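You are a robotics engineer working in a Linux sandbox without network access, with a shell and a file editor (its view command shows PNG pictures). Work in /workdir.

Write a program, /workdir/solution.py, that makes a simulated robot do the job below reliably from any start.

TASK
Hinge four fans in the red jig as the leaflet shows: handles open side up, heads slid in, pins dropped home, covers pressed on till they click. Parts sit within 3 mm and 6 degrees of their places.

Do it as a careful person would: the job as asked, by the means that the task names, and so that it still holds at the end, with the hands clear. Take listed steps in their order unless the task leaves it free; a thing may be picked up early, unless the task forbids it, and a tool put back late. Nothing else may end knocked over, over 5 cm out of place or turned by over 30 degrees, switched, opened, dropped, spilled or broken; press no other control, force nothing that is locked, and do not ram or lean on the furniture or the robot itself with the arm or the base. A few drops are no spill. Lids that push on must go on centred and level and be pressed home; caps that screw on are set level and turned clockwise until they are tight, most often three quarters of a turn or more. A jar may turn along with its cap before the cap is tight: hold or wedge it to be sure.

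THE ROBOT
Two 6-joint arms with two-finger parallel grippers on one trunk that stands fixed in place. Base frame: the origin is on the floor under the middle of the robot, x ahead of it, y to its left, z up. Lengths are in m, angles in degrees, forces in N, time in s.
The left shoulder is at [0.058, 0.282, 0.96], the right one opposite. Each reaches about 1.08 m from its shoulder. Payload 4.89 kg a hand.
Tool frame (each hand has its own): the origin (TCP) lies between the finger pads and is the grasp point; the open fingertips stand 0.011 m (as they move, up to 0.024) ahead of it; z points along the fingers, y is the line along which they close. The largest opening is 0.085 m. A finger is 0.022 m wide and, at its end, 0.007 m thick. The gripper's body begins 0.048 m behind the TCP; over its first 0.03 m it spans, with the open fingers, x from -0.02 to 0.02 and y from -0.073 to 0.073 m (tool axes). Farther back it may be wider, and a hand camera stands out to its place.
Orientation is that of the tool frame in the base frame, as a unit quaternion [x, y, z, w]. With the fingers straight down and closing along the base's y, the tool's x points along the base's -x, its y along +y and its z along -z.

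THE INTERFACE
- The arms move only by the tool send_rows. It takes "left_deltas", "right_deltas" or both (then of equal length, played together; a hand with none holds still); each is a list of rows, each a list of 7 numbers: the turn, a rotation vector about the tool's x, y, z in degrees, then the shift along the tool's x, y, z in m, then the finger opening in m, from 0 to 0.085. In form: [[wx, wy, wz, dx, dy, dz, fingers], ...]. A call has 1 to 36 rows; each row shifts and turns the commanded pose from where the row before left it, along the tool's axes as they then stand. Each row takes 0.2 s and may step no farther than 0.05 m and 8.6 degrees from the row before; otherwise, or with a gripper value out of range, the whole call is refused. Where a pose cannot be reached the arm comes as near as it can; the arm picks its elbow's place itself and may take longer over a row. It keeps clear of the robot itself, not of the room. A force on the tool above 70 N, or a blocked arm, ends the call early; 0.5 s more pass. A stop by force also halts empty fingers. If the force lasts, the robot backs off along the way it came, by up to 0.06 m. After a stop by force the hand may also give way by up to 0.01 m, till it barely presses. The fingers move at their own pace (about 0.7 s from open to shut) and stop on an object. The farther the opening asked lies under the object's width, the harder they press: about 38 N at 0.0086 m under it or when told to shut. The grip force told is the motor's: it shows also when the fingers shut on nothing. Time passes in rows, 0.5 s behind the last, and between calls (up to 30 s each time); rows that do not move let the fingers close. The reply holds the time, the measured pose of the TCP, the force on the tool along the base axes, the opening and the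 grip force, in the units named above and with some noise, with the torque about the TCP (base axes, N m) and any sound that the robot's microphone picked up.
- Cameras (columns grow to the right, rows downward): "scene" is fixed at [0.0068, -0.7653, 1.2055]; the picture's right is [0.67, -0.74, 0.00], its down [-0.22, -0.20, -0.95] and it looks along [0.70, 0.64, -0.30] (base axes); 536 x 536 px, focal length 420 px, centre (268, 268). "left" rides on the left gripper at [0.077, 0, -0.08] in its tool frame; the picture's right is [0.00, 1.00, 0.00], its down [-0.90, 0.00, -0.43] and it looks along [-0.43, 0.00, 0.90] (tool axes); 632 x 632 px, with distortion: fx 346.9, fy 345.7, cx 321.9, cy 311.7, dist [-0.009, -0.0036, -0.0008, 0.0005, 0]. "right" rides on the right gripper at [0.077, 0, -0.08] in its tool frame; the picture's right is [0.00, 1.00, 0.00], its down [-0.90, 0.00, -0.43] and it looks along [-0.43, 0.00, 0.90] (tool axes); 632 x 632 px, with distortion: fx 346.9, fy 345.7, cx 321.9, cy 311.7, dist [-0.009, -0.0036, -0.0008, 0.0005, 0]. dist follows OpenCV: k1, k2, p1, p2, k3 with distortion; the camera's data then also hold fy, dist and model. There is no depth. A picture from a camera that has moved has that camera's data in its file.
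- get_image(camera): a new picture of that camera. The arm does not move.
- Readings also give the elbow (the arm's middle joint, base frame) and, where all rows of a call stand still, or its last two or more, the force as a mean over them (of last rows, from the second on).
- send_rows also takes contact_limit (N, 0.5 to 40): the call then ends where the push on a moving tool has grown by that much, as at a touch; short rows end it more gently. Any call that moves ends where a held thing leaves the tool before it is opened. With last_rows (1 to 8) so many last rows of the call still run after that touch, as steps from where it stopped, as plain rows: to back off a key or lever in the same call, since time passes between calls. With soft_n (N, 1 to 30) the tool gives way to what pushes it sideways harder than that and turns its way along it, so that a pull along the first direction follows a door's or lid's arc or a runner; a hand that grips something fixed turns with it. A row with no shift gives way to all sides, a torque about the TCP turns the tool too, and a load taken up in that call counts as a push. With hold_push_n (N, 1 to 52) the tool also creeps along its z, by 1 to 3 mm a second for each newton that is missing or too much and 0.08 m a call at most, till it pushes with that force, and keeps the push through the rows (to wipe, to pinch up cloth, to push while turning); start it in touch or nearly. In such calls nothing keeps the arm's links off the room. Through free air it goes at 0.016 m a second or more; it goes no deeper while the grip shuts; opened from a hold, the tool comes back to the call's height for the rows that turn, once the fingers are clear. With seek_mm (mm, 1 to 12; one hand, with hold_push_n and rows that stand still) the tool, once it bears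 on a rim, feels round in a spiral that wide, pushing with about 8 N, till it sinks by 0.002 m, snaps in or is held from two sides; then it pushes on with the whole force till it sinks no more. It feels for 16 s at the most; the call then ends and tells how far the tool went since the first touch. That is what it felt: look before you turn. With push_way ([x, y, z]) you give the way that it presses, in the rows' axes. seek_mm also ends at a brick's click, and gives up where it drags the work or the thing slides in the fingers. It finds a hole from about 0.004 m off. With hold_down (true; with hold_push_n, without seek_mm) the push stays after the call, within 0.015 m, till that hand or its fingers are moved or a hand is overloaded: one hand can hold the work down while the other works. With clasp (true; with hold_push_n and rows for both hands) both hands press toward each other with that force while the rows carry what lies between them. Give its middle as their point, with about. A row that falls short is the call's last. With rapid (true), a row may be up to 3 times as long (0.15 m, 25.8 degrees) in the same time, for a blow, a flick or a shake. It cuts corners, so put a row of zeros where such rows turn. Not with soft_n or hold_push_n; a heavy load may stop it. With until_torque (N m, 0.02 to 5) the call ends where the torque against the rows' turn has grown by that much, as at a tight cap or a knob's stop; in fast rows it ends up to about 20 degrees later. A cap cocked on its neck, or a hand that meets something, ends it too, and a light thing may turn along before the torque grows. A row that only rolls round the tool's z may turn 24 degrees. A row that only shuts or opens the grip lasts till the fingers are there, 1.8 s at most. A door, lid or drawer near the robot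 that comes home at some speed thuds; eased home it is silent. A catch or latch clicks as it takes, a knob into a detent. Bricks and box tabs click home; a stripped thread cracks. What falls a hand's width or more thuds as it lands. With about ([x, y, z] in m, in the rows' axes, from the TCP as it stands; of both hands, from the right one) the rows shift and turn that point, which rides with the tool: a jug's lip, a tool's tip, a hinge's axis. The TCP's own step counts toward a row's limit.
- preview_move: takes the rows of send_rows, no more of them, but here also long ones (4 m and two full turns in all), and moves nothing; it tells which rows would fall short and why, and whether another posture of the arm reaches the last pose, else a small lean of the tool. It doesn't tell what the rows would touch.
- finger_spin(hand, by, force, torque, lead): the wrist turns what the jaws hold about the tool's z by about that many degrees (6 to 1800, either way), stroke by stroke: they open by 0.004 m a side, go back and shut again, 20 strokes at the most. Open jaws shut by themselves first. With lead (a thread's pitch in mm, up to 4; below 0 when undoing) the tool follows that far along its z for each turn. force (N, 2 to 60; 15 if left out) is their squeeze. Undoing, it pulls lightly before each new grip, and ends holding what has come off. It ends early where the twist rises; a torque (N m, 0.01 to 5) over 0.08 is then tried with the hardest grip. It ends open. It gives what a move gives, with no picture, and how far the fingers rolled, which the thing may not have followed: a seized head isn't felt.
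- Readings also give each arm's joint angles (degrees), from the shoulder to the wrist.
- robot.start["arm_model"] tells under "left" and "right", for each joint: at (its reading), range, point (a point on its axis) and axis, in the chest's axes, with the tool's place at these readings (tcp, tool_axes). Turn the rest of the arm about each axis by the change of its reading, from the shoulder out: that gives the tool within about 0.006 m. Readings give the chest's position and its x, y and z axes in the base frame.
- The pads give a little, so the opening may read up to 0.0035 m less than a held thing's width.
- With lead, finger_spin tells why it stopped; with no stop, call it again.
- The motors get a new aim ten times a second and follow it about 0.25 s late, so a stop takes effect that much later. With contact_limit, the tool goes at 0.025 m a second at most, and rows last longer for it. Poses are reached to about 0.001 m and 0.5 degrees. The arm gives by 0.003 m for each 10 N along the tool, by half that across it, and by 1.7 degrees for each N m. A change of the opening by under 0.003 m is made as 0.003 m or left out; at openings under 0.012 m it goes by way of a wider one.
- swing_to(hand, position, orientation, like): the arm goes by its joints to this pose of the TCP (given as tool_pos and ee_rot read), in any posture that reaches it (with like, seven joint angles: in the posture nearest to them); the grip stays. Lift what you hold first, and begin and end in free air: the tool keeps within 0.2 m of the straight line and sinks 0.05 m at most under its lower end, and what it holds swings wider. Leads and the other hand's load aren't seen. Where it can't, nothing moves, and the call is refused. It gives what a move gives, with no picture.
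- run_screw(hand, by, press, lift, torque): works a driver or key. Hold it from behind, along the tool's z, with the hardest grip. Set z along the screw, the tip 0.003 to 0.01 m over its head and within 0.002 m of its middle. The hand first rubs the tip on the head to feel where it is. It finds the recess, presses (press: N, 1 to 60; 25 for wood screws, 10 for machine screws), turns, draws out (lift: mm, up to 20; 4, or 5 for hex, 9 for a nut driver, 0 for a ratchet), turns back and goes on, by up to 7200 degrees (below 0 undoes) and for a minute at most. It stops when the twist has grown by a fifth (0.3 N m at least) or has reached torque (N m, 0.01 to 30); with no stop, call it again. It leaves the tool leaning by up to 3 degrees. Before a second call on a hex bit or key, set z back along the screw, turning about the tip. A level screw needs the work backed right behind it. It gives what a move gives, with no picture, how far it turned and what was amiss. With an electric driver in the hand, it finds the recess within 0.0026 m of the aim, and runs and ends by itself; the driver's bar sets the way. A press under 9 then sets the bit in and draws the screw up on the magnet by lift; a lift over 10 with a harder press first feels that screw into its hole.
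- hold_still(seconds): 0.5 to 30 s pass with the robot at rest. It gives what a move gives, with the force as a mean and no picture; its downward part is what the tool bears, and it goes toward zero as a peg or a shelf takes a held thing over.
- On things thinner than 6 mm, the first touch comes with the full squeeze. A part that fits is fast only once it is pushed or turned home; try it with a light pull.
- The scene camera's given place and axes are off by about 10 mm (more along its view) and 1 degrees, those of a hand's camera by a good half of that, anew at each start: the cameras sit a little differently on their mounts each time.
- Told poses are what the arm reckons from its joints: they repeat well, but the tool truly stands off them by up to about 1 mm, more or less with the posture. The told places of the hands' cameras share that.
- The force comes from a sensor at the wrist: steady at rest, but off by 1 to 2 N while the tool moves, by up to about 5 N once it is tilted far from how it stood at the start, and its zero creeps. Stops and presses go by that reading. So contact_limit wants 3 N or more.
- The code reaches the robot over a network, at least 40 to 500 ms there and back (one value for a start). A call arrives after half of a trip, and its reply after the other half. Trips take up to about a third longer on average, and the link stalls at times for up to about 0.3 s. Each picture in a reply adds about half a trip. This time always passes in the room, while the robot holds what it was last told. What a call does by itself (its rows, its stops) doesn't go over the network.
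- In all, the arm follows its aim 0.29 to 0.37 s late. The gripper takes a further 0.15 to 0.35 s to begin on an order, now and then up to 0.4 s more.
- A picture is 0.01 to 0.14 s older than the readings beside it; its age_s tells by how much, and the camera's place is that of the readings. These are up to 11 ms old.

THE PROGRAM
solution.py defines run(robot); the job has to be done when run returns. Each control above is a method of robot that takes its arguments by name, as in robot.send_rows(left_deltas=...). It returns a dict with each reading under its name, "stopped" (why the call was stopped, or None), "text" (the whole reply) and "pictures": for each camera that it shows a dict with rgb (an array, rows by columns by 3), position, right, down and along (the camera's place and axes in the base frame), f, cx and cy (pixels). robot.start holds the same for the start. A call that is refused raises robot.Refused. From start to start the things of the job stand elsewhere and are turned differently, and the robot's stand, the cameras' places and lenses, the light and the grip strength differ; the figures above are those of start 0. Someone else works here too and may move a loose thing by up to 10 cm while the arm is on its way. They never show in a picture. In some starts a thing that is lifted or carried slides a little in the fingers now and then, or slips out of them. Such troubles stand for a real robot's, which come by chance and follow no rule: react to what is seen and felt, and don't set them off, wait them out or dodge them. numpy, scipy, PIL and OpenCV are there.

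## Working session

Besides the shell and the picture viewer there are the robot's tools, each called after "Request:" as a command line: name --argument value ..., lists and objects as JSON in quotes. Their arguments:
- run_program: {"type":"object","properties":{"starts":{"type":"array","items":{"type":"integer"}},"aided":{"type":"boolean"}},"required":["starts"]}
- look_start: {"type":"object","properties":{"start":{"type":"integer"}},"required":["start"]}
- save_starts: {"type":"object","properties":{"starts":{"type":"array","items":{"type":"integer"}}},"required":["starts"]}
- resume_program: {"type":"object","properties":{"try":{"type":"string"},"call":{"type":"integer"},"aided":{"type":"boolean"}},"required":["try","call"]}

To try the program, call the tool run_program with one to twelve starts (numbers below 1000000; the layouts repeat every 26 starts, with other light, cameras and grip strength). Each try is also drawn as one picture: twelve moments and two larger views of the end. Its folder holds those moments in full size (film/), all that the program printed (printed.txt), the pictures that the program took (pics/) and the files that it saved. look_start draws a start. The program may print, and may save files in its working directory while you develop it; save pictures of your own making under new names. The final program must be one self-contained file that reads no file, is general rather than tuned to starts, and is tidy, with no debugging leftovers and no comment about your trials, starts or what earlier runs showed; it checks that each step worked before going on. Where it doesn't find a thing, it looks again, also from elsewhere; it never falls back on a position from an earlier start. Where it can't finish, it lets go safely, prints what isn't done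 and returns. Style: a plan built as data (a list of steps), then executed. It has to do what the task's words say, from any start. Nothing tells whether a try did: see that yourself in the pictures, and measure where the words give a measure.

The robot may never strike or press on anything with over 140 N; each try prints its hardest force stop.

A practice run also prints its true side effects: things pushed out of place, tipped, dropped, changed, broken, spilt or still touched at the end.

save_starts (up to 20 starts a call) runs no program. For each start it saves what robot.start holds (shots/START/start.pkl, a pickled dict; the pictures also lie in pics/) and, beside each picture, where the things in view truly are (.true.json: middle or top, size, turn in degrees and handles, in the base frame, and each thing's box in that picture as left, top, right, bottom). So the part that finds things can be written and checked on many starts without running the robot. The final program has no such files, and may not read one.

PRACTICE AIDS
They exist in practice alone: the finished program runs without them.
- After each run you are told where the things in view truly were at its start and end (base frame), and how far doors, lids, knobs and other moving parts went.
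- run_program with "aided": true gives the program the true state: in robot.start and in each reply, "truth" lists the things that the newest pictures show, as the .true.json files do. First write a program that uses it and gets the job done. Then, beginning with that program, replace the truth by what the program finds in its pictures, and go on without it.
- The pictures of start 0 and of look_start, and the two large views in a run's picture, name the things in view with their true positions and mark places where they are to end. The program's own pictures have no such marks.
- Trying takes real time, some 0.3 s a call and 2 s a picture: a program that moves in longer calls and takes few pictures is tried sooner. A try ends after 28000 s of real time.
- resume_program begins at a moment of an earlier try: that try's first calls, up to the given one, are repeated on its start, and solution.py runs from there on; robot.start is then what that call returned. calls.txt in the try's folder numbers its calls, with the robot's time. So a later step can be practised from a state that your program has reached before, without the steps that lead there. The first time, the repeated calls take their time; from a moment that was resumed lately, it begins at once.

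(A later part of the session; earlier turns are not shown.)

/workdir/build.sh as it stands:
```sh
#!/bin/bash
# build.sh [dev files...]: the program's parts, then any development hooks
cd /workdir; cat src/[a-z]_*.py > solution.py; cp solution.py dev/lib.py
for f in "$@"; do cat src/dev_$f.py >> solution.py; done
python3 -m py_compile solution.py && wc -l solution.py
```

```bash
cd /workdir; ./build.sh; diff -rq src src_039; sed -n 1,620p solution.py
```

```text
2160 solution.py
"""Hinge four fans in the red jig: handles in, heads slid on, pins dropped, covers pressed on.

Lengths are in millimetres and angles in degrees; a pose is a 4 x 4 matrix. Once the jig is
found, everything is reckoned in its frame: z up from the bench, x away from the robot.
"""
from collections import Counter, namedtuple
from contextlib import suppress
from dataclasses import dataclass
from functools import cache, cached_property
from itertools import islice, product

import cv2
import numpy as np
from scipy.ndimage import uniform_filter
from scipy.optimize import least_squares
from scipy.spatial.transform import Rotation


class Trouble(Exception):
    """A step did not work."""


# ---------------------------------------------------------------------------- geometry

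X, Y, Z = np.eye(3)
NONE, ORIGIN = np.zeros(3), np.eye(4)
DOWN = np.diag([-1.0, 1.0, -1.0, 1.0])


def frame(position=NONE, rotvec=NONE):
    """The pose with this position and rotation vector."""
    pose = np.eye(4)
    pose[:3, :3] = cv2.Rodrigues(np.radians(np.array(rotvec, float)))[0]
    pose[:3, 3] = position
    return pose


def shift(x=0.0, y=0.0, z=0.0):
    return frame((x, y, z))


def turn(axis, angle):
    return frame(NONE, axis * angle)


def frames(twists):
    """A stack of poses from rows of position and rotation vector."""
    poses = np.tile(ORIGIN, (len(twists), 1, 1))
    poses[:, :3, :3] = Rotation.from_rotvec(twists[:, 3:], degrees=True).as_matrix()
    poses[:, :3, 3] = twists[:, :3]
    return poses


def grid(x=(0,), y=(0,), z=(0,), roll=(0,), pitch=(0,), yaw=(0,)):
    """Moves: all combinations of the given values along and about x, y and z."""
    return frames(np.array(list(product(x, y, z, roll, pitch, yaw)), float))


def span(reach, step):
    return np.arange(-reach, reach + 1e-6, step)


def inverse(pose):
    return np.linalg.inv(pose)


def apply(pose, points):
    """Points carried by a pose, or by each of a stack of poses."""
    moved = np.asarray(points, float) @ np.swapaxes(pose[..., :3, :3], -1, -2)
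    return moved + (pose[:, None, :3, 3] if pose.ndim == 3 else pose[:3, 3])


def twist(pose):
    """Position and rotation vector of a pose, as six numbers."""
    return np.r_[pose[:3, 3], Rotation.from_matrix(pose[:3, :3]).as_rotvec(degrees=True)]


def apart(a, b):
    """Distance and angle between two poses."""
    step = twist(inverse(a) @ b)
    return np.linalg.norm(step[:3]), np.linalg.norm(step[3:])


def sits(pose, seat, distance, angle):
    """Whether a pose is within this distance and angle of another."""
    off = apart(pose, seat)
    return off[0] < distance and off[1] < angle


def unit(vectors):
    return vectors / np.maximum(np.linalg.norm(vectors, axis=-1, keepdims=True), 1e-9)


def wrap(angle):
    return (angle + 180.0) % 360.0 - 180.0


def heading(pose):
    return np.degrees(np.arctan2(pose[..., 1, 0], pose[..., 0, 0]))


def leaning(tool):
    """The angle of the fingers from straight down."""
    return np.degrees(np.arccos(np.clip(-tool[..., 2, 2], -1, 1)))


def pointing(yaw=0.0, tilt=0.0):
    """Tool axes with the fingers down, turned by yaw and tilted to point away from the camera's side."""
    return turn(Z, yaw) @ turn(Y, -tilt) @ DOWN


def levelled(pose, point=NONE):
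    """In the frame of a pose: the frame at the point whose axes are the world's."""
    level = inverse(pose)
    level[:3, 3] = point
    return level


def about(point, moves):
    """The moves, made about this point instead of the origin."""
    return shift(*point) @ moves @ shift(*-np.array(point))


def outside(gaps):
    """Distance from a box, given how far a point lies beyond each pair of its faces."""
    return np.linalg.norm(np.maximum(gaps, 0), axis=-1) + np.minimum(gaps.max(-1), 0)


class Box:
    """A box between two corners, given in the frame of a pose. Its edges along z may be rounded."""

    def __init__(self, low, high, pose=ORIGIN, radius=0.0):
        self.low, self.high = np.minimum(low, high).astype(float), np.maximum(low, high).astype(float)
        self.pose, self.back, self.radius = pose, inverse(pose), radius
        self.corners = apply(pose, list(product(*zip(self.low, self.high))))

    def moved(self, pose, margin=0.0):
        return Box(self.low - margin, self.high + margin, pose @ self.pose, self.radius)

    def lattice(self, step=14.0):
        """Points spread evenly over and through the box."""
        counts = np.ceil((self.high - self.low) / step).astype(int) + 1
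        points = np.array(list(product(*map(np.linspace, self.low, self.high, counts))))
        inset = self.radius * (X + Y)
        core = np.clip(points, self.low + inset, self.high - inset)
        length = np.minimum(np.linalg.norm(points - core, axis=1, keepdims=True), self.radius)
        return apply(self.pose, core + length * unit(points - core))

    def distance(self, points):
        """Distance of points from the box, below zero inside."""
        local = apply(self.back, points)
        gaps = np.maximum(self.low - local, local - self.high)
        if self.radius:
            gaps = np.stack([outside(gaps[..., :2] + self.radius) - self.radius, gaps[..., 2]], -1)
        return outside(gaps)

    def hides(self, eye, points):
        """Which of the points lie behind the box, seen from the eye."""
        local = apply(self.back, points)
        ray = apply(self.back, eye) - local + 1e-9
        a, b = (self.low - local) / ray, (self.high - local) / ray
        enter, leave = np.minimum(a, b).max(-1), np.maximum(a, b).min(-1)
        return (leave > np.maximum(enter, 0.005)) & (enter < 1)


def room_round(points, sizes, obstacles):
    """For each row of balls, the least distance of any of them from the obstacles, up to 20."""
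    flat, sizes = points.reshape(-1, 3), np.broadcast_to(sizes, points.shape[:2]).ravel()
    order = np.argsort(flat[:, 2] - sizes)
    flat, sizes, room = flat[order], sizes[order], np.full(len(order), 20.0)
    x, y, bottoms, reach = flat[:, 0].copy(), flat[:, 1].copy(), flat[:, 2] - sizes, sizes + 20
    for box in obstacles:
        low, high = box.corners.min(0), box.corners.max(0)
        few = slice(np.searchsorted(bottoms, high[2] + 20))
        near = np.flatnonzero((y[few] > low[1] - reach[few]) & (y[few] < high[1] + reach[few]))
        near = near[(x[near] > low[0] - reach[near]) & (x[near] < high[0] + reach[near])]
        room[near] = np.minimum(room[near], box.distance(flat[near]) - sizes[near])
    room[order] = room.copy()
    return room.reshape(points.shape[:2]).min(1)


# ---------------------------------------------------------------------------- the things' shapes

FRONT, BACK, NOT_BACK, ALWAYS = (0.18, 2), (-2, -0.03), (-0.03, 2), (-2, 2)
GRAZING, NOT_END_ON = (-0.05, 0.05), (-0.96, 0.96)


class Shape:
    """What a camera sees of a thing: points on its edges, in the thing's own frame.

    Each point has the edge's direction (none on a curved face, where the edge is the
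    skyline) and the way to the brighter side (none if unknown). It shows while, for each
    of its two faces, the cosine between the normal and the way to the camera is within limits.
    """

    def __init__(self, layer, solids, screens=()):
        self.layer, self.solids, self.screens = layer, list(solids), list(screens)
        self.table = np.zeros((0, 19))

    def add(self, points, along, bright, face=NONE, limits=ALWAYS, other=NONE, other_limits=ALWAYS):
        columns = points, along, bright, face, limits, other, other_limits
        rows = np.hstack([np.broadcast_to(column, (len(points), np.shape(column)[-1])) for column in columns])
        self.table = np.vstack([self.table, rows])

    def line(self, a, b, count, *looks):
        self.add(*straight(a, b, count), *looks)

    def rim(self, points, along, face, other, pale=True):
        """An edge between two faces: a skyline while one of them shows, a crease while both do."""
        self.add(points, along, -other * pale, other, BACK, face, NOT_BACK)
        self.add(points, along, -face * pale, face, BACK, other, FRONT)
        self.add(points, along, (face - other) * pale, face, FRONT, other, FRONT)

    def seen_from(self, eye, up):
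        """Points, their edges' directions and bright sides that show from the eye, with the light from above."""
        points, along, bright, face, limits, other, other_limits = np.split(self.table, [3, 6, 9, 12, 14, 17], axis=1)
        ray, shown = unit(eye - points), np.ones(len(points), bool)
        for normal, (least, most) in ((face, limits.T), (other, other_limits.T)):
            cosine = (ray * normal).sum(1)
            shown &= (cosine > least) & (cosine < most)
        for box in self.screens:
            shown[shown] = ~box.hides(eye, points[shown])
        along = np.where(along.any(1, keepdims=True), along, np.cross(face, ray))
        crease = (limits[:, 0] == FRONT[0]) & (other_limits[:, 0] == FRONT[0])
        bright = bright * np.where(crease, np.round(bright @ up), 1)[:, None]
        return points[shown], along[shown], bright[shown]


def straight(a, b, count):
    """Points and directions along a line."""
    a, b = np.array(a, float), np.array(b, float)
    return a + np.outer((np.arange(count) + 0.5) / count, b - a), np.tile(unit(b - a), (count, 1))


def arc(centre, radius, count, start=0.0, end=360.0, u=X, v=Y):
    """Points, directions and outward normals along an arc in the plane of u and v."""
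    angle = np.radians(start + (end - start) * (np.arange(count) + 0.5) / count)[:, None]
    out = np.cos(angle) * u + np.sin(angle) * v
    return np.array(centre) + radius * out, np.cos(angle) * v - np.sin(angle) * u, out


def rounded(middle, radius, straights, start):
    """The same round a half-round end on the +x side of the middle, with straight sides back to start."""
    x, y, z = middle
    pieces = [arc(middle, radius, 12, -90, 90)]
    for side in (1, -1):
        points, along = straight((start, y + side * radius, z), (x, y + side * radius, z), straights)
        pieces.append((points, along, np.tile(side * Y, (straights, 1))))
    return [np.vstack(piece) for piece in zip(*pieces)]


def stadium(half_length, radius, z):
    """The same round a bar with two half-round ends."""
    half = rounded((half_length - radius, 0, z), radius, 8, 0)
    return [np.vstack([piece, piece * (-1, -1, 1)]) for piece in half]


LANES = (135.0, 45.0, -45.0, -135.0)     # pocket centres along the jig's y
PLATE = Box((-65.6, -184.5, 0), (143.4, 184.5, 6))
POCKET_FLOOR, WALL_TOP = 15.0, 28.0
HANDLE_TOP, HINGE_X = 39.3, 46.0         # the handle's top face and its pin hole
LUG_HOLE = np.array([-42.5, 4.6, 8.0])   # from the middle of the head's drum
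DRUM = 28.0
PIN_LENGTH = 32.0
BOLTS = [Box((x - 6, y - 6, 6), (x + 6, y + 6, 8), radius=6) for x in (-40, 30) for y in (-90, 90)]


def jig_shape():
    """Origin on the bench under the middle of the pockets, x towards the rails."""
    walls = []
    for y in LANES:
        walls += [Box((-64, y + s * 11, 0), (57, y + s * 20, WALL_TOP)) for s in (1, -1)]
        walls += [Box((-64, y - 20, 0), (-57, y + 20, WALL_TOP)), Box((57, y - 20, 0), (61, y + 20, 22)),
                  Box((63, y + 23.5, 0), (142, y + 29.5, 16)), Box((63, y - 32.5, 0), (142, y - 38.5, 16))]
    jig = Shape('red', [PLATE] + walls, [wall.moved(ORIGIN, -0.6) for wall in walls])
    (near, right, _), (far, left, top) = PLATE.low, PLATE.high
    jig.line((near, right, top), (near, left, top), 30, X, -X, BACK)
    jig.line((far, right, top), (far, left, top), 30, -X, X, BACK)
    for s in (1, -1):
        jig.line((near, s * left, top), (far, s * left, top), 20, -s * Y, s * Y, BACK)
    for y in LANES:
        for s in (1, -1):
            for offset, z, *looks in ((20, WALL_TOP, Z, s * Y, FRONT), (20, WALL_TOP, -s * Y, s * Y, BACK),
                                      (20, top, s * Y, s * Y, FRONT), (11, 26.5, Z, -s * Y, FRONT)):
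                jig.line((-57, y + s * offset, z), (57, y + s * offset, z), 10, *looks)
            jig.line((57, y + s * 13, WALL_TOP), (57, y + s * 20, WALL_TOP), 2, -X)
            inner, outer = y - 4.5 + s * 28, y - 4.5 + s * 34
            for offset, z, *looks in ((outer, 16, Z, s * Y, FRONT), (outer, top, s * Y, s * Y, FRONT),
                                      (inner, 14.5, Z, -s * Y, FRONT), (inner, top, -s * Y, -s * Y, FRONT)):
                jig.line((63, offset, z), (142, offset, z), 6, *looks)
        for x, half, z, *looks in ((-64.1, 20, WALL_TOP, X), (-64.1, 20, top, -X, -X, FRONT),
                                   (-57, 10, 26.5, Z, X, FRONT), (61, 20, 22, -X), (61, 20, top, X, X, FRONT)):
            jig.line((x, y - half, z), (x, y + half, z), 6, *looks)
    return jig


def handle_shape():
    """Origin under its middle, x towards the fork, z to the open side."""
    fork, floor, ceiling = 35.0, 11.1, 27.5
    handle = Shape('grey', [Box((-56.5, -10.5, 0), (56.5, 10.5, HANDLE_TOP), radius=10.5)],
                   [Box((-46, -10, 0.6), (fork - 0.5, 10, 38.7)), Box((fork, -7, 0.6), (53, 7, floor - 0.6)),
                    Box((fork, -7, ceiling + 0.6), (53, 7, 38.7))])
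    for z, face in ((HANDLE_TOP, Z), (0.4, -Z)):
        points, along, out = stadium(56.4, 10.5, z)
        handle.rim(points, along, face, out)
    for z, face in ((floor, Z), (ceiling, -Z)):
        points, along, out = rounded((HINGE_X, 0, z), 10.5, 2, fork)
        handle.rim(points[::2], along[::2], face, out[::2])
    for x, heights, start in ((-46, np.linspace(4, 35, 6), 90), (46, (3, 8, 31, 36), -90)):
        for z in heights:
            points, _, out = arc((x, 0, z), 10.5, 31, start, start + 180)
            handle.add(points, NONE, -out, out, GRAZING, Z, NOT_END_ON)
    handle.add(*arc((HINGE_X, 0, HANDLE_TOP), 3.9, 16), Z, FRONT)
    for s in (1, -1):
        handle.rim(*straight((fork, s * 10.5, floor), (fork, s * 10.5, ceiling), 5), s * Y, X)
        handle.line((-50.9, s * 4.3, HANDLE_TOP), (15, s * 4.3, HANDLE_TOP), 12, s * Y, Z, FRONT)
    handle.line((-50.9, -3, HANDLE_TOP), (-50.9, 3, HANDLE_TOP), 4, -X, Z, FRONT)
    handle.line((15, -3, HANDLE_TOP), (15, 3, HANDLE_TOP), 4, X, Z, FRONT)
    return handle


def head_shape():
    """Origin in the middle of the drum, which lies along y with the grille at +y; the lug points along -x."""
    x, y, z = LUG_HOLE
    drum = Box((-DRUM, -DRUM, -27.5), (DRUM, DRUM, 27.5), turn(X, 90), DRUM)
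    head = Shape('grey', [drum, Box((-50.2, y - 7.6, -z), (-20, y + 7.6, z), radius=7.5)],
                 [Box((-19, -26, -19), (19, 26, 19), turn(Y, angle)) for angle in (0, 30, 60)]
                 + [Box((-47, y - 6, 0.5 - z), (-20, y + 6, z - 0.5))])
    for along_drum in np.linspace(-16, 16, 9):
        points, _, out = arc((0, along_drum, 0), DRUM + 0.2, 72, u=X, v=Z)
        head.add(points, NONE, -out, out, GRAZING, Y, NOT_END_ON)
    points, along, out = arc((0, 20.1, 0), DRUM + 0.2, 36, u=X, v=Z)
    head.add(points, along, -Y, out, (0.3, 2))
    for s, radius, end in ((1, 26.4, 27.6), (-1, 24.9, -26.9)):
        for rim, distance, limits in ((radius, end, (-0.7, -0.03)), (radius + 0.6, end - s, (0.1, 0.7)),
                                      (DRUM, s * 22.5, (0.7, 2)), (DRUM, s * 22.5, (-2, -0.7))):
            points, along, out = arc((0, distance, 0), rim, 36, u=X, v=Z)
            if limits[0] > 0:
                head.add(points, along, -out, s * Y, limits, out, BACK)
            else:
                head.add(points, along, -s * Y, s * Y, limits, out, NOT_BACK)
    for s in (1, -1):
        head.add(*arc((x, y, s * z), 2.5, 14), s * Z, FRONT)
        points, along, out = (piece * (-1, 1, 1) for piece in rounded((-x, y, s * z), 7.6, 5, 31))
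        head.rim(points, along, s * Z, out)
    return head


def cover_shape():
    """Origin in the middle of its top face; underneath it has a rib."""
    cover = Shape('grey', [Box((-56.5, -10.3, -3), (56.5, 10.3, 0), radius=10.3), Box((-15, -3.8, -6), (15, 3.8, -3))],
                  [Box((-50, -9, -2.2), (50, 9, -0.4))])
    for z, face in ((0.0, Z), (-2.6, -Z)):
        points, along, out = stadium(55.9, 10.2, z)
        cover.add(points, along, NONE, out, BACK, face, NOT_BACK)
    for s in (1, -1):
        for z, limits in ((-6, ALWAYS), (-3, FRONT)):
            cover.line((-14, s * 3.8, z), (14, s * 3.8, z), 7, NONE, s * Y, limits, -Z, FRONT)
            cover.line((s * 14.7, -3, z), (s * 14.7, 3, z), 2, NONE, s * X, limits, -Z, FRONT)
    return cover


def pin_shape(layer):
    """Origin in the middle of its head's top, the shank along -z. Being shiny, it has no bright side in grey."""
    pin = Shape(layer, [Box((-3.5, -3.5, -2.5), (3.5, 3.5, 0), radius=3.5),
                        Box((-2, -2, -PIN_LENGTH), (2, 2, -2.5), radius=2)], [Box((-2.3, -2.3, -2), (2.3, 2.3, -0.5))])
    pale = layer != 'grey'
    points, along, out = arc((0, 0, -0.3), 3.3, 20)
    pin.add(points, along, -out * pale, Z, FRONT, out, BACK if pale else ALWAYS)
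    pin.add(points, along, -Z * pale, Z, (-2, FRONT[0]), out, (0.4, 2))
    for radius, top, bottom, count in ((3.3, -0.7, -2.2, 6), (1.9, -5, -28, 12), (1.3, -30.9, -31.1, 2)):
        for z in np.linspace(top, bottom, count):
            points, _, out = arc((0, 0, z), radius, 63)
            pin.add(points, NONE, -out * pale, out, GRAZING, Z, NOT_END_ON)
    points, along, out = arc((0, 0, 0.5 - PIN_LENGTH), 0.9, 8)
    pin.add(points, along, Z * pale, out, (0.25, 2))
    return pin


JIG = jig_shape()
BENCH_EDGE = -175.0

# What stands about the jig and is to be left alone.
SURROUNDINGS = [
    Box((BENCH_EDGE, -2000, -40), (1500, 2000, 0)),                                 # the bench
    Box((-4, -182, 0), (8, 250, 305), shift(174, 0, 4) @ turn(Y, 30)),              # the leaflet
    Box((174, -178, 0), (370, 246, 9)),                                             # its foot
    Box((-26, 564, 0), (46, 674, 165)), Box((-14, 577, 165), (34, 684, 278)),       # the spray bottle
    Box((305, 250, 0), (390, 450, 20)), Box((415, -600, 0), (600, 600, 270)),       # boxes and cartons
    Box((165, 520, 0), (370, 770, 65)),                                             # finished fans
    Box((250, -400, 0), (440, -170, 28)),                                           # the scale
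]


# ---------------------------------------------------------------------------- pictures

def fingertip(gap):
    """How far the fingertips stand ahead of the TCP at this opening."""
    return np.sqrt(57.5 ** 2 - (gap / 2 - 5.5) ** 2) - 33.0


def finger_boxes(gap):
    """Boxes round the palm, the fingers and their links, in the tool frame."""
    inner, tip = gap / 2, fingertip(gap)
    link = shift(0, 13, -77.5) @ turn(X, -np.degrees(np.arcsin((inner - 5.5) / 57.5)))
    finger = [Box((-12, inner, tip - 38), (12, inner + 13, tip + 0.5)),
              Box((-15, inner - 1, tip - 62), (15, inner + 33, tip - 33)),
              Box((-20, -7, 0), (20, 7, 64), link),
              Box((-13, inner + 19, -95), (13, max(inner + 33, 64), tip - 44))]
    return finger + [box.moved(turn(Z, 180)) for box in finger] + [Box((-38, -38, -130), (38, 38, -63))]


def redness(rgb):
    return np.clip((rgb[..., 0] - rgb[..., 1:].max(2)) / (rgb[..., 0] + 25) * 5 - 0.6, 0, 1)


def paleness(rgb):
    """From 0 on the mat and the jig to 1 on white and grey plastic."""
    pale = cv2.GaussianBlur(rgb[..., ::2].min(2), (0, 0), 1)
    return np.clip(np.log2(np.maximum(pale, 70) / 70), 0, 1)


def standing_out(rgb):
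    """How much brighter and how much darker than its ground a narrow thing is, unless it is red; and the ground."""
    ground = cv2.medianBlur(rgb.astype(np.uint8), 25).astype(np.float32)
    ratio = np.log((cv2.GaussianBlur(rgb, (0, 0), 0.7) + 25) / (ground + 25))
    return *(np.clip((sign * ratio).max(2) / 0.3 - 0.2, 0, 1) * (1 - redness(rgb)) for sign in (1, -1)), ground


def streaks(rgb):
    return 40 * np.maximum(*standing_out(rgb)[:2])


def steeliness(rgb):
    """1 on narrow things that are bright on a dark ground or dark on a white one."""
    brighter, darker, ground = standing_out(rgb)
    return np.maximum(brighter, darker * (ground.min(2) > 165))


LAYERS = {'red': lambda rgb: rgb[..., 0].copy(), 'grey': lambda rgb: rgb.mean(2), 'redness': redness,
          'pale': paleness, 'streak': streaks, 'steel': steeliness, 'glint': lambda rgb: standing_out(rgb)[0]}


def sample(picture, pixels):
    pixels = pixels.astype(np.float32)
    return cv2.remap(picture, pixels[..., 0], pixels[..., 1], cv2.INTER_LINEAR)


class View:
    """One picture of a hand's camera."""

    def __init__(self, picture, arm):
        axes = np.column_stack([picture['right'], picture['down'], picture['along']])
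        self.told = arm.placed(picture['position'], Rotation.from_matrix(axes))
        if arm.mount is None:
            arm.mount = inverse(arm.pose) @ self.told
        self.arm, self.tool, self.rgb = arm, self.told @ inverse(arm.mount), np.asarray(picture['rgb'])
        self.fingers = [box.moved(self.tool, 0.5) for box in finger_boxes(arm.width)]
        self.focal = np.array([picture['f'], picture.get('fy', picture['f'])])
        self.centre = np.array([picture['cx'], picture['cy']])
        self.lens = np.array(picture.get('dist', np.zeros(5)), float)
        self.layers = {}

    @property
    def pose(self):
        return self.told @ self.arm.mount_error

    def project(self, points):
        pose = self.pose
        local = (points - pose[:3, 3]) @ pose[:3, :3]
        depth = np.maximum(local[..., 2], 1e-3)
        x, y = np.clip(local[..., 0] / depth, -2, 2), np.clip(local[..., 1] / depth, -2, 2)
        k1, k2, p1, p2, k3 = self.lens
        r2 = x * x + y * y
        gain = 1 + r2 * (k1 + r2 * (k2 + r2 * k3))
        bent = np.stack([x * gain + 2 * p1 * x * y + p2 * (r2 + 2 * x * x),
                         y * gain + 2 * p2 * x * y + p1 * (r2 + 2 * y * y)], -1)
        return bent * self.focal + self.centre

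    def shows(self, points, screens=()):
        """Which of the points lie in the picture, with neither the fingers nor a screen before them."""
        pixels, eye = self.project(points), self.pose[:3, 3]
        shown = ((pixels > 6) & (pixels < np.array(self.rgb.shape[1::-1]) - 7)).all(-1)
        for box in self.fingers + list(screens):
            shown &= ~box.hides(eye, points)
        return shown

    def free_of(self, boxes):
        """A picture that is 1 where neither the fingers nor any of the boxes show, else 0."""
        free = np.ones(self.rgb.shape[:2], np.float32)
        for box in self.fingers + boxes:
            points = box.lattice(box.radius / 2 or 100)
            points = points[apply(inverse(self.pose), points)[:, 2] > 1]
            if len(points):
                cv2.fillConvexPoly(free, cv2.convexHull(self.project(points).astype(np.int32)), 0.0)
        return free

    def layer(self, name):
        if name not in self.layers:
            self.layers[name] = LAYERS[name](self.rgb.astype(np.float32))
        return self.layers[name]

    def edges(self, shape, pose, screens=()):
        """The shape's edge points that show, with their pixels, normals in the picture and bright sides."""
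        points, along, bright = shape.seen_from(apply(inverse(pose), self.pose[:3, 3]), pose[2, :3])
        points, along, bright = apply(pose, points), along @ pose[:3, :3].T, bright @ pose[:3, :3].T
        shown = self.shows(points, screens)
        points, along, bright = points[shown], along[shown], bright[shown]
        pixels = self.project(points)
        normals = unit(self.project(points + 0.1 * along) - pixels) @ np.array([[0.0, 1.0], [-1.0, 0.0]])
        sides = np.sign(((self.project(points + 0.1 * bright) - pixels) * normals).sum(1))
        return points, pixels, normals, sides

    def nearest_edges(self, name, pixels, normals, sides, reach):
        """Offset and contrast of the best brightness step along each normal, and where all is glaring white."""
        steps = np.arange(-reach - 1, reach + 1.01, 0.5)
        line = pixels[:, None] + steps[:, None] * normals[:, None]
        across = (normals[:, ::-1] * (1, -1))[:, None]
        spots = [(line + k * across).astype(np.float32) for k in (-1, 0, 1)]
        profile = sum(cv2.remap(self.layer(name), s[..., 0], s[..., 1], cv2.INTER_CUBIC) for s in spots) / 3
        slope = profile[:, 2:] - profile[:, :-2]
        slope = np.where(sides[:, None] == 0, np.abs(slope), slope * sides[:, None])
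        before, at, after = slope[:, :-2], slope[:, 1:-1], slope[:, 2:]
        worth = np.where((at >= before) & (at > after), np.sqrt(np.maximum(at, 0)), 0)
        worth = worth * np.exp(-0.5 * (steps[2:-2] / reach) ** 2)
        best = np.arange(len(pixels)), worth.argmax(1)
        bend = np.minimum(before[best] - 2 * at[best] + after[best], -1e-6)
        offsets = steps[2:-2][best[1]] + np.clip(0.25 * (before[best] - after[best]) / bend, -0.5, 0.5)
        return offsets, np.where(worth[best] > 0, at[best], 0), profile.min(1) > 238


class Fit(namedtuple('Fit', 'pose score count')):
    """A pose, the share of the shape's edge points that have an edge under them, and how many points show."""

    @property
    def merit(self):
        return (self.score - 0.4) * self.count


LEAST_CONTRAST = 4.0


def fit(shape, pose, views, slack, reaches=(4, 3, 2, 1.5, 1.5), screens=(), pivot=ORIGIN):
    """Move the shape until its edges lie on those in the pictures.

    slack tells how far it may be off, along and about the axes of the pivot, a frame that rides on the shape.
    """
    start, stiffness = pose @ pivot, 1 / np.array(slack, float) ** 2
    score = count = 0
    for reach in reaches:
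        axes, rows = pose @ pivot, [np.zeros((0, 9))]
        for view in views:
            points, pixels, normals, sides = view.edges(shape, pose, screens)
            if len(points):
                pull = np.stack([((view.project(points + 0.1 * axis) - pixels) * normals).sum(1) * 10
                                 for axis in axes[:3, :3].T], 1)
                rows.append(np.column_stack([pull, np.radians(np.cross(apply(inverse(axes), points), pull)),
                                             *view.nearest_edges(shape.layer, pixels, normals, sides, reach)]))
        rows = np.vstack(rows)
        slopes, offsets, found, glare = rows[:, :6], rows[:, 6], rows[:, 7] > LEAST_CONTRAST, rows[:, 8] > 0
        drift, step = twist(inverse(start) @ axes), np.zeros(6)
        for width in (1.0, 0.5, 0.25, 0.2, 0.2):
            weights = found / (1 + ((offsets - slopes @ step) / (width * reach)) ** 2)
            step = np.linalg.solve(slopes.T @ (slopes * weights[:, None]) + np.diag(stiffness),
                                   slopes.T @ (weights * offsets) - stiffness * drift)
        pose = axes @ frame(step[:3], step[3:]) @ inverse(pivot)
        near = np.maximum(0.7, 0.3 * np.linalg.norm(slopes[:, :3], axis=1))
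        hits = found & (np.abs(offsets - slopes @ step) < near)
        count = (hits | ~glare).sum()
        score = hits.sum() / max(count, 20)
    if len(views) > 1 and count > 70 * len(views) and 0.45 < score < 0.8:
        # The arm knows its place to about a millimetre, so a large thing may lie a little differently in each picture.
        singles = [fit(shape, pose, [view], np.repeat([1.0, 0.1], 3), (3, 2, 1.5), screens, pivot) for view in views]
        score = max(score, np.mean([single.score * single.count for single in singles]) * len(views) / count - 0.1)
    return Fit(pose, score, count)


def hunt(shape, pose, views, moves, blur=2.0, screens=()):
    """The pose after that one of the moves which lays the shape best on the pictures' edges."""
    total = np.zeros(len(moves))
    for view in views:
        points, _, normals, sides = view.edges(shape, pose, screens)
        if not len(points):
            continue
        few = slice(None, None, 1 + len(points) // 250)
        soft = cv2.GaussianBlur(view.layer(shape.layer), (0, 0), blur)
        pixels = view.project(apply(pose @ moves, apply(inverse(pose), points[few])))
        slope = sum(sample(cv2.Sobel(soft, -1, 1 - k, k, scale=blur / 8), pixels) * normals[few, k] for k in (0, 1))
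        total += np.tanh(np.where(sides[few] == 0, np.abs(slope), slope * sides[few]) / 12).sum(1)
    return pose @ moves[total.argmax()]


class Sheet:
    """A level sheet of square cells, onto which pictures are laid."""

    def __init__(self, middle, half_x, half_y, cell):
        self.cell = cell
        x, y = np.meshgrid(span(half_x, cell), span(half_y, cell))
        self.points = np.stack([x, y, 0 * x], -1) + middle

    def laid(self, view, name):
        """The layer seen from straight above, and where the picture has it."""
        pixels = view.project(self.points)
        return sample(view.layer(name), pixels), sample(view.free_of([]), pixels) > 0.99


def rotated(pattern, angle):
    middle = (np.array(pattern.shape[::-1]) - 1) / 2
    return cv2.warpAffine(pattern, cv2.getRotationMatrix2D(tuple(middle), -angle, 1), pattern.shape[::-1])


# ---------------------------------------------------------------------------- the arms

UPPER_ARM, FOREARM, SIDEWAYS, WRIST, HAND = 425.0, 392.0, 134.0, 100.0, 242.0
LINK_RADII = np.repeat([68.0, 52.0, 46.0], [10, 4, 4])      # at the points from the elbow to the wrist
FULL_STRETCH = 809.0      # shoulder to wrist, short of a straight elbow
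OPEN, PAD = 85.0, 11.0    # the widest opening, and half the width of a finger
BENCH = 760.0             # about the height of the bench; the jig then tells it exactly
ROOM = 12.0               # kept free round the arm and its load on the way
UNSEEN = Box((BENCH_EDGE, -2000, 0), (1500, 2000, 70))      # holds the parts, wherever they may lie
```

```bash
cd /workdir; sed -n 620,1040p solution.py
```

```text
UNSEEN = Box((BENCH_EDGE, -2000, 0), (1500, 2000, 70))      # holds the parts, wherever they may lie

Posture = namedtuple('Posture', 'spare stretch links')


def hand_balls(gap):
    """Balls (x, y, z, radius) that fill the gripper, its camera and its flange, in the tool frame."""
    inner, tip = gap / 2, fingertip(gap)
    finger = [(x, inner + out, tip - 1, 1) for x in (-10, 10) for out in (1, 6)]
    finger += [(x, inner + 3.5, tip - 3.5, 3.5) for x in (-7.5, -2.5, 2.5, 7.5)]
    finger += [(x, inner + 6, tip - back, 6) for x in (-6, 6) for back in (12, 22, 32)]
    finger += [(x, inner + out, tip - back, 9) for x in (-5, 5) for out, back in ((10, 42), (24, 51))]
    finger += [(x, inner + 7, tip - 45, 7) for x in (-13, 13)]
    finger += [(0, 0.5 * inner + 36, tip - 64, 14), (0, 55, -78, 17), (0, 20, -72, 22)]
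    body = [(0, 0, z, 42) for z in range(-95, -245, -28)]
    body += [(x, 0, z, 21) for x, z in ((79, -90), (84, -100), (65, -107), (48, -113))] + [(-40, 0, -98, 26)]
    return np.array(finger + [(x, -y, z, r) for x, y, z, r in finger] + body, float)


def hand_boxes(gap):
    """Boxes round the same."""
    return finger_boxes(gap) + [Box((-42, -42, -245), (42, 42, -63), radius=42),
                                Box((30, -22, -134), (105, 22, -69)), Box((-66, -26, -124), (-30, 26, -72))]


class Arm:
    """One arm: where it can go, how it gets there, what it holds and what it last felt."""

    def __init__(self, robot, name):
        self.robot, self.name, self.side = robot, name, 1 if name == 'left' else -1
        self.origin = ORIGIN
        self.base = 1000 * np.add(robot.start['chest position'], robot.start['arm_model'][name]['point'][0])
        self.home = shift(*self.base + (420, 0, 170)) @ pointing()
        self.heard = ''
        self.read(robot.start)
        self.aim, self.gap = self.pose, min(self.width, OPEN)
        self.mount, self.mount_error = None, ORIGIN
        self.load, self.hold, self.taken_at = None, None, None
        self.reckon_from(shift(z=BENCH))

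    def reckon_from(self, origin):
        """From now on give all poses in the frame of this one."""
        back = inverse(origin)
        self.origin, self.home, self.pose, self.aim = (back @ p for p in (self.origin, self.home, self.pose, self.aim))
        self.base = apply(back, self.base)

    def placed(self, position, rotation):
        return self.origin @ frame(1000 * np.array(position), rotation.as_rotvec(degrees=True))

    def read(self, reply):
        own = {key[len(self.name) + 1:]: value for key, value in reply.items() if key.startswith(self.name)}
        self.pose = self.placed(own['tool_pos'], Rotation.from_quat(own['ee_rot']))
        self.width, self.force, self.stopped = 1000 * own['grip_width'], np.array(own['ft_force']), reply['stopped']
        self.heard += ' '.join(line for line in reply['text'].splitlines() if line.startswith('heard'))

    def posture(self, poses):
        """For a stack of tool poses: the reach to spare (below zero: none), the stretch, points along the links."""
        z = poses[:, :3, 2]
        centre = poses[:, :3, 3] - HAND * z - self.base
        radius = np.sqrt(np.maximum(centre[:, 0] ** 2 + centre[:, 1] ** 2 - SIDEWAYS ** 2, 1.0))
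        azimuth = np.arctan2(centre[:, 1], centre[:, 0]) + self.side * np.arctan2(SIDEWAYS, radius)
        left = np.stack([-np.sin(azimuth), np.cos(azimuth), 0 * azimuth], 1)
        link = unit(np.cross(z, left))
        inner = centre - WRIST * link
        outer = inner + self.side * SIDEWAYS * left
        stretch = np.linalg.norm(outer, axis=1)
        share = np.minimum((stretch ** 2 + UPPER_ARM ** 2 - FOREARM ** 2) / (2 * stretch), UPPER_ARM)[:, None]
        elbow = unit(outer) * share + np.cross(unit(outer), left) * np.sqrt(UPPER_ARM ** 2 - share ** 2)
        roll = np.degrees(np.arccos(np.clip(-(poses[:, :3, 0] * link).sum(1), -1, 1)))
        bend = np.degrees(np.arccos(np.minimum(np.abs((z * left).sum(1)), 1)))
        spare = np.min([FULL_STRETCH - stretch, stretch - 250, 5 * (171 - roll), 5 * (bend - 22)], 0)
        links = ((elbow, outer, 9), (outer + self.side * 15 * left, inner, 5), (inner, centre, 4))
        points = np.stack([a + k * (b - a) for a, b, count in links for k in np.linspace(0, 1, count)], 1)
        return Posture(spare, stretch, self.base + points)

    def clearance(self, poses, balls, obstacles):
        """For each pose, the least distance of the links and of the hand's balls from the obstacles."""
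        links = self.posture(poses).links
        sizes = np.r_[balls[:, 3], LINK_RADII]
        return room_round(np.concatenate([apply(poses, balls[:, :3]), links], 1), sizes, obstacles)

    def boxes(self):
        """The hand and the links as they now stand, for the other arm to keep clear of."""
        points = self.posture(self.aim[None]).links[0]
        cubes = [Box(point - 0.85 * radius, point + 0.85 * radius) for point, radius in zip(points, LINK_RADII)]
        return cubes + [box.moved(self.aim) for box in hand_boxes(self.width)]

    def load_points(self):
        return apply(inverse(self.hold.pose), self.load.hull)

    def bulk(self):
        """The hand's balls together with its load."""
        if self.load is None:
            return np.vstack([hand_balls(self.gap), hand_balls(self.width)])
        return np.vstack([hand_balls(self.width), np.pad(self.load_points(), ((0, 0), (0, 1)))])

    def has_grip(self):
        """Whether the fingers are stopped by something short of the opening asked."""
        return self.width > self.gap + 2.5

    def between(self, a, b, step=40.0):
        """Poses on the straight way from a to b, with the hand rolling the way round that its joint allows."""
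        ends = []
        for pose in (a, b):
            lean = unit(np.cross(-Z, pose[:3, 2])) * leaning(pose)
            out = pose[:3, 3] - HAND * pose[:3, 2] - self.base
            ahead = np.degrees(np.arctan2(out[1], out[0]) + self.side * SIDEWAYS / np.hypot(*out[:2]))
            ends.append(np.r_[pose[:3, 3], lean, ahead + wrap(heading(frame(NONE, -lean) @ pose @ DOWN) - ahead)])
        change = ends[1] - ends[0]
        count = int(max(np.linalg.norm(change[:3]) / step, np.linalg.norm(change[3:]) / 7.5)) + 1
        states = [ends[0] + change * (k + 1) / count for k in range(count)]
        return [frame(state[:3], state[3:6]) @ pointing(state[6]) for state in states]

    def drawn_in(self, poses, least=0.0):
        """A pose or a stack of them moved towards the arm's base: by least, and on until within reach."""
        stack = np.array(poses).reshape(-1, 4, 4)
        inward = unit((self.base - stack[:, :3, 3]) * (1, 1, 0))
        stack[:, :3, 3] += least * inward
        for _ in range(5):
            stack[:, :3, 3] += np.maximum(self.posture(stack).stretch - FULL_STRETCH + 1, 0)[:, None] * inward
        return stack.reshape(np.shape(poses))

    def flight(self, marks, obstacles, ceiling):
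        """A way through the marks that is raised just clear of what lies under it. None if there is none."""
        track = np.array(marks[:1] + [pose for a, b in zip(marks, marks[1:]) for pose in self.between(a, b, 20)])
        if self.load is None:
            obstacles = obstacles + [UNSEEN]
        else:
            track[1:-1, 2, 3] += ROOM + 1 - apply(track[1:-1], self.load_points())[..., 2].min(1)
        balls, heights = self.bulk(), np.full(len(track), np.inf)
        for rise in range(0, ceiling, 4):
            low = np.isinf(heights)
            if low.any():
                poses = self.drawn_in(shift(z=rise) @ track[low])
                heights[low] = np.where(self.clearance(poses, balls, obstacles) > ROOM, poses[:, 2, 3], np.inf)
        if np.isinf(heights).any():
            return None
        rows = np.arange(len(track))
        track[:, 2, 3] = (heights - 12 * np.maximum(np.abs(rows - rows[:, None]) - 1, 0)).max(1)
        way = self.drawn_in(track)
        if self.posture(way).spare.min() < 0 or self.clearance(way, balls, obstacles).min() < ROOM - 3:
            return None
        if self.load is not None:
            fronts = apply(way, self.load_points())[..., 0].min(1)
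            if fronts.min() < min(BENCH_EDGE + 15, fronts[0] - 5):
                return None
        return self.between(marks[0], way[0], 12) + list(way) + [way[-1]] + self.between(way[-1], marks[-1], 12)

    def route(self, goal, obstacles, detours=()):
        """A way to the goal: by one of the detours, straight, or swung in towards the arm's base."""
        swings = [[self.drawn_in(end, inward) for end in (self.aim, goal)] for inward in (45, 100, 200)]
        tries = product((110, 320), [*detours, [], *swings]) if self.posture(goal[None]).spare[0] > 0 else ()
        ways = (self.flight([self.aim, *marks, goal], obstacles, ceiling) for ceiling, marks in tries)
        return next(filter(None, ways), None)

    def play(self, poses, rest=0, **options):
        """Send the tool through the poses; False if the move was stopped on the way."""
        rows, aims = [], [self.aim]
        for pose in list(poses) + [poses[-1] if poses else self.aim] * rest:
            for part in [pose] if sits(pose, aims[-1], 48, 8.4) else self.between(aims[-1], pose):
                step = twist(inverse(aims[-1]) @ part)
                rows.append([*map(float, step[3:]), *map(float, step[:3] / 1000), self.gap / 1000])
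                aims.append(part)
        for first in range(0, len(rows), 36):
            self.read(self.robot.send_rows(**{self.name + '_deltas': rows[first:first + 36]}, **options))
            if self.stopped:
                self.aim = self.pose
                return False
        # The rows are steps, so the aim kept here is drawn to where the tool has come to rest.
        lag = twist(inverse(aims[-1]) @ self.pose)
        share = 0.0 if not rest else 1.0 if np.linalg.norm(lag[:3]) > 1.5 else 0.4
        self.aim = aims[-1] @ frame(share * lag[:3], share * lag[3:])
        return True

    def slide(self, goal, step=20.0, rest=0, **options):
        return self.play(self.between(self.aim, goal, step), rest, **options)

    def set_fingers(self, gap):
        self.gap = float(np.clip(gap, 0, OPEN))
        return self.play([], rest=3)

    def travel(self, goal, obstacles, detours=()):
        """Go to the goal through free air."""
        way = self.route(goal, obstacles, detours)
        if way is None:
            raise Trouble(f'the {self.name} arm finds no free way')
        arrived = self.play(way, rest=2)
        if arrived and 1.5 < apart(self.pose, goal)[0] < 12:
            arrived = self.slide(goal, rest=2)
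        if not arrived or apart(self.pose, goal)[0] > 4:
            raise Trouble(f'the {self.name} arm was held up: {self.stopped}')

    def look(self):
        view = View(self.robot.get_image(camera=self.name)['pictures'][self.name], self)
        self.pose = view.tool
        return view

    def viewpoint(self, target, distance, yaw=0.0, tilt=0.0):
        """The tool pose within reach from which the camera best looks at the target."""
        turned = pointing(yaw, tilt)
        camera = turned @ self.mount
        return self.drawn_in(shift(*(target - distance * camera[:3, 2] - camera[:3, 3])) @ turned)


# ---------------------------------------------------------------------------- the parts

PLAY = 10.0     # the fingers open this much wider than a part

Leg = namedtuple('Leg', 'offset force short')       # of the way into a seat: how hard, and how short it may stop
Start = namedtuple('Start', 'pose play dislike')    # a part is gripped as if it lay in this pose


@dataclass(eq=False)
class Hold:
    """The tool's pose in the frame of a part, and the part's width between the pads."""
    pose: np.ndarray
    width: float
    dislike: float = 0.0
    shallow: bool = False

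    @property
    def tips(self):
        """The corners of the fingertips in the tool frame."""
        return np.array([(x, y, fingertip(self.width)) for x in (-PAD, PAD) for y in (-self.width / 2, self.width / 2)])

    def balls(self, play=0.0, back=0.0):
        """Balls in the part's frame that fill the hand, opened by the play and drawn back."""
        balls = hand_balls(self.width + play)
        return np.c_[apply(self.pose @ shift(z=-back), balls[:, :3]), balls[:, 3]]

    @cached_property
    def sweep(self):
        """The same as the hand comes in and shuts."""
        return np.vstack([self.balls(), self.balls(PLAY), self.balls(PLAY, 25)])


def holds(places, width, depths, tilts):
    """Grips from above across the y axis of each place, with the pads' lowest corner at each depth under it."""
    found = []
    for place, (rank, depth), tilt, flip in product(places, enumerate(depths), sorted(set(tilts)), (0, 180)):
        sine, cosine = abs(np.sin(np.radians(tilt))), np.cos(np.radians(tilt))
        inset = min(PAD, depth / max(2 * sine, 1e-6))
        tips = shift(np.sign(tilt) * (inset - PAD), 0, (depth - inset * sine) / cosine - fingertip(width))
        pose = place @ pointing(0, tilt) @ tips @ turn(Z, flip)
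        found.append(Hold(pose, width, 3 * rank + (place[0, 3] / 28) ** 2, depth < 3))
    return found


def both_ways(*angles):
    return [sign * angle for angle in angles for sign in (1, -1)]


def bar(x, y, start, end, radius):
    """Distance from a round-ended bar along x, below zero inside."""
    return np.hypot(x - np.clip(x, start, end), y) - radius


def lattice(shape, step):
    return np.vstack([box.lattice(step) for box in shape.solids])


class Part:
    """A part in the pose in which it was last seen. Each kind of part tells:

    marks, face, size, turns  light and dark marks on a level face, its middle and size, the turns to try
    supply, height, stand     where such parts are laid out (x, y, half sizes), how high, and on what
    distance, slack, good     from how far to look, how far a guess may be off, the score of a true fit
    shiny, is_faint           whether its edges may fail to show, and whether they are too blurred to measure
    cue, cell, outline        for one astray: the layer in which it stands out, how finely to look, its edges
    twins, perches            the turns that leave it looking alike, and how it may come to lie on a handle
    middle, hull, rests       its middle, points that fill it, how it lies on the bench (the usual way first)
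    holds, creep              how it is gripped, and how far it mostly slides and pitches between the pads
    seat, spins, most_drop    its place on the handle, the turns that suit it, from how high it may fall in
    entry, legs, nudges       from where it goes in, along which way, and the shifts to try if it jams
    tolerance, seated_slack   how far off its seat it may then lie, and how far off a guess may be there
    forces, press_from        the forces to try in pressing it home, and the height from which to come down
    """
    stand, perches, spins, most_drop, creep = (), (), (0,), 0.0, (3.0, 5.0)
    cue, cell, twins, seated_slack, shiny, is_faint = 'pale', 2.5, grid(roll=(0, 180)), None, False, False
    nudges = (0, 0), (0, 0), (0, 0.8), (0, -0.8), (0.8, 0), (-0.8, 0)

    def __init__(self, pose):
        self.pose, self.lane = pose, None
        self.astray, self.lost = False, False               # found away from its place; not found yet
        self.missed, self.searches, self.drags = [], 0, 0   # holds that failed; how often sought and moved

    def boxes(self, margin=0.0):
        return [box.moved(self.pose, margin) for box in self.shape.solids]

    @property
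    def centre(self):
        return apply(self.pose, self.middle)

    @classmethod
    def fitted(cls, pose, views, screens=(), slack=None):
        """The fit from this pose or, if that is poor, from the likeliest one close by."""
        pivot = levelled(pose, cls.middle)
        found = fit(cls.shape, pose, views, slack or cls.slack, screens=screens, pivot=pivot)
        if found.score > cls.good:
            return found
        moves = grid(span(4.5, 1.5), span(4.5, 1.5), yaw=span(6, 2))
        near = hunt(cls.shape, pose, views, pivot @ moves @ inverse(pivot))
        again = fit(cls.shape, near, views, slack or cls.slack, screens=screens, pivot=pivot)
        return again if again.merit > found.merit else found

    def refitted(self, views, screens, slack):
        return self.fitted(self.pose, views, screens, slack)

    @classmethod
    def stands(cls, parts):
        """Boxes round what the parts are laid out on."""
        return [box.moved(part.pose) for part in parts for box in cls.stand]

    @staticmethod
    def is_genuine(pose, views, seats):
        """Whether edges that fit this pose are truly those of such a part."""
        return True

    def slides(self, ways):
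        """Along which of the ways the part follows a finger that bears on it."""
        return True

    def plainest(self, pose):
        """Of the poses that are the same for such a part, the one to go by."""
        return pose

    def starts(self):
        """Ways to come at the part, the plainest first."""
        return [Start(self.pose @ turn(Z, spin), play, abs(spin) / 50 + (play < PLAY))
                for play in (PLAY, 4.0) for spin in self.spins]

    def sits_in(self, seat):
        """Whether the part lies in the seat, if perhaps not yet pressed home."""
        face = shift(*self.face)
        return all(np.abs(twist(inverse(seat @ face) @ self.pose @ face)) < self.tolerance)

    def detours(self, end):
        """Ways to the end over the jig, as lists of poses: lengthwise, so that a fall does not upset the part."""
        if abs(self.pose[1, 3] - end[1, 3]) < 70:
            return []
        quarter = 90 * np.sign(wrap(heading(self.pose) - heading(end)) or 1)
        return [[shift(y=y - end[1, 3]) @ end @ turn(Z, sign * quarter)
                 for y in (np.clip(self.pose[1, 3], -230, 230), end[1, 3])] for sign in (1, -1)]


class Handle(Part):
    name = 'handle'
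    shape = outline = handle_shape()
    twins = np.array([turn(axis, 180) for axis in (NONE, X, Y, Z)])
    hull, middle = lattice(shape, 14), (0, 0, HANDLE_TOP / 2)
    face, size, turns = (0, 0, HANDLE_TOP), 62, range(0, 360, 5)
    supply, height = (80, 370, 230, 200), 0.0
    distance, slack, good = 320, (3, 3, 0.7, 0.3, 0.3, 4), 0.75
    rests = ORIGIN, shift(z=10.5) @ turn(X, 90)
    holds = (holds(grid((-24, 0, 22), z=[HANDLE_TOP - 8]), 21, (12, 5), both_ways(0, 12, 24, 33, 41, 48))
             + holds(grid((-24, 0, 22), z=[HANDLE_TOP / 2], roll=(90, -90)), HANDLE_TOP, (6, 1), both_ways(0, 20, 40))
             + holds(grid((-24, 0, 22), z=[8], roll=[180]), 21, [8], both_ways(0, 20, 40)))
    seat, tolerance, entry = ORIGIN, (1.8, 1.8, 1.8, 2, 2, 2), shift(z=24)
    legs = Leg(shift(z=15), 10, 2), Leg(shift(z=-1), 10, 7.5)

    @staticmethod
    def marks(x, y):
        top, hole = bar(x, y, -46, 46, 10.5), bar(x, y, HINGE_X, HINGE_X, 3.9)
        return np.select([hole < 0, (np.abs(x + 18) < 33) & (np.abs(y) < 4.3), top < 0, top < 4], [-3, -1.2, 1, -0.4])

    def refitted(self, views, screens, slack):
        """One that is astray is taken to lie the other way up where the pictures clearly say so."""
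        same = super().refitted(views, screens, slack)
        if not self.astray:
            return same
        over = self.fitted(self.pose @ about(self.middle, turn(X, 180)), views, screens, slack)
        return over if over.score > same.score - 0.03 and over.merit > same.merit + 12 * len(views) else same

    def starts(self):
        """Beyond the reach of a square grip the hand leans sideways, and the jaws roll the handle square."""
        point = np.add(self.middle, 4 * self.pose[2, :3])
        leans = [Start(self.pose @ about(point, turn(X, lean)), PLAY + 0.55 * abs(lean), (lean / 12) ** 2)
                 for lean in both_ways(7, 13, 18, 23, 28, 33)]
        return super().starts() + leans


class Head(Part):
    name = 'head'
    shape = outline = head_shape()
    twins = np.array([spin @ flip for spin in grid(pitch=range(0, 360, 30)) for flip in Part.twins])
    hull, middle = lattice(shape, 14), (0, 0, 0)
    face, size, turns = LUG_HOLE, 22, range(0, 360, 15)
    supply, height = (20, -320, 170, 150), 32.0
    stand = [Box((-68, -50, -32), (60, 50, -26)), Box((-50, -4, -32), (-34, 13, -8))]
    distance, slack, good = 280, (3, 3, 1, 0.5, 2, 8), 0.6
    rests = shift(z=DRUM) @ turn(Y, -24.4), shift(z=27.5) @ turn(X, 90), shift(z=DRUM)
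    holds = (holds(grid(pitch=range(-180, 180, 9)) @ shift(z=10), 55, (12, 3), [0])
             + holds(grid(pitch=(0, 45, 90, 135)) @ turn(X, 90) @ shift(z=21), 2 * DRUM, [8], both_ways(0, 25))
             + holds(grid(pitch=(0, 45, 90, 135)) @ turn(X, -90) @ shift(z=21), 2 * DRUM, [8], both_ways(0, 25)))
    seat, tolerance = shift(HINGE_X - LUG_HOLE[0], -LUG_HOLE[1], 19.3), (1.4, 1.4, 1.8, 4, 4, 4)
    entry = shift(24, 0, 20)
    legs = Leg(shift(24, 0, 12), 6, 2), Leg(shift(24, 0, 0.5), 6, 1.5), Leg(shift(-3, 0, 0.5), 5, 4.2)

    @staticmethod
    def marks(x, y):
        lug, hole = bar(x, y, 0, 12, 7.0), np.hypot(x, y)
        return np.select([hole < 2.2, hole < 3.4, lug < 0, (lug < 7) & (x < 6)], [-14, 0, 1, -0.25])

    @classmethod
    def fitted(cls, pose, views, screens=(), slack=None):
        swung = hunt(cls.shape, pose, views, about(LUG_HOLE, grid(yaw=span(30, 1.5))))
        fits = [super(Head, cls).fitted(guess, views, screens, slack) for guess in (pose, swung)]
        return max(fits, key=lambda found: found.score)

    def detours(self, end):
        """Behind the handles, over the rails."""
        return [[shift(8, np.clip(self.pose[1, 3], -215, 215) - end[1, 3]) @ end, shift(8) @ end]]


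class Pin(Part):
    name, shape, outline = 'pin', pin_shape('grey'), pin_shape('streak')
    cue, cell, shiny = 'steel', 1.25, True
    perches = [(shift(z=10), grid(z=np.arange(-10, 20))),
               (shift(2, 0, 2) @ turn(Y, 90), grid(span(1, 1), span(6, 1.5), np.arange(-10, 7, 2), span(45, 5)))]
    hull, middle = lattice(shape, 4), (0, 0, -PIN_LENGTH / 2)
    face, size, turns = NONE, 10, [0]
```

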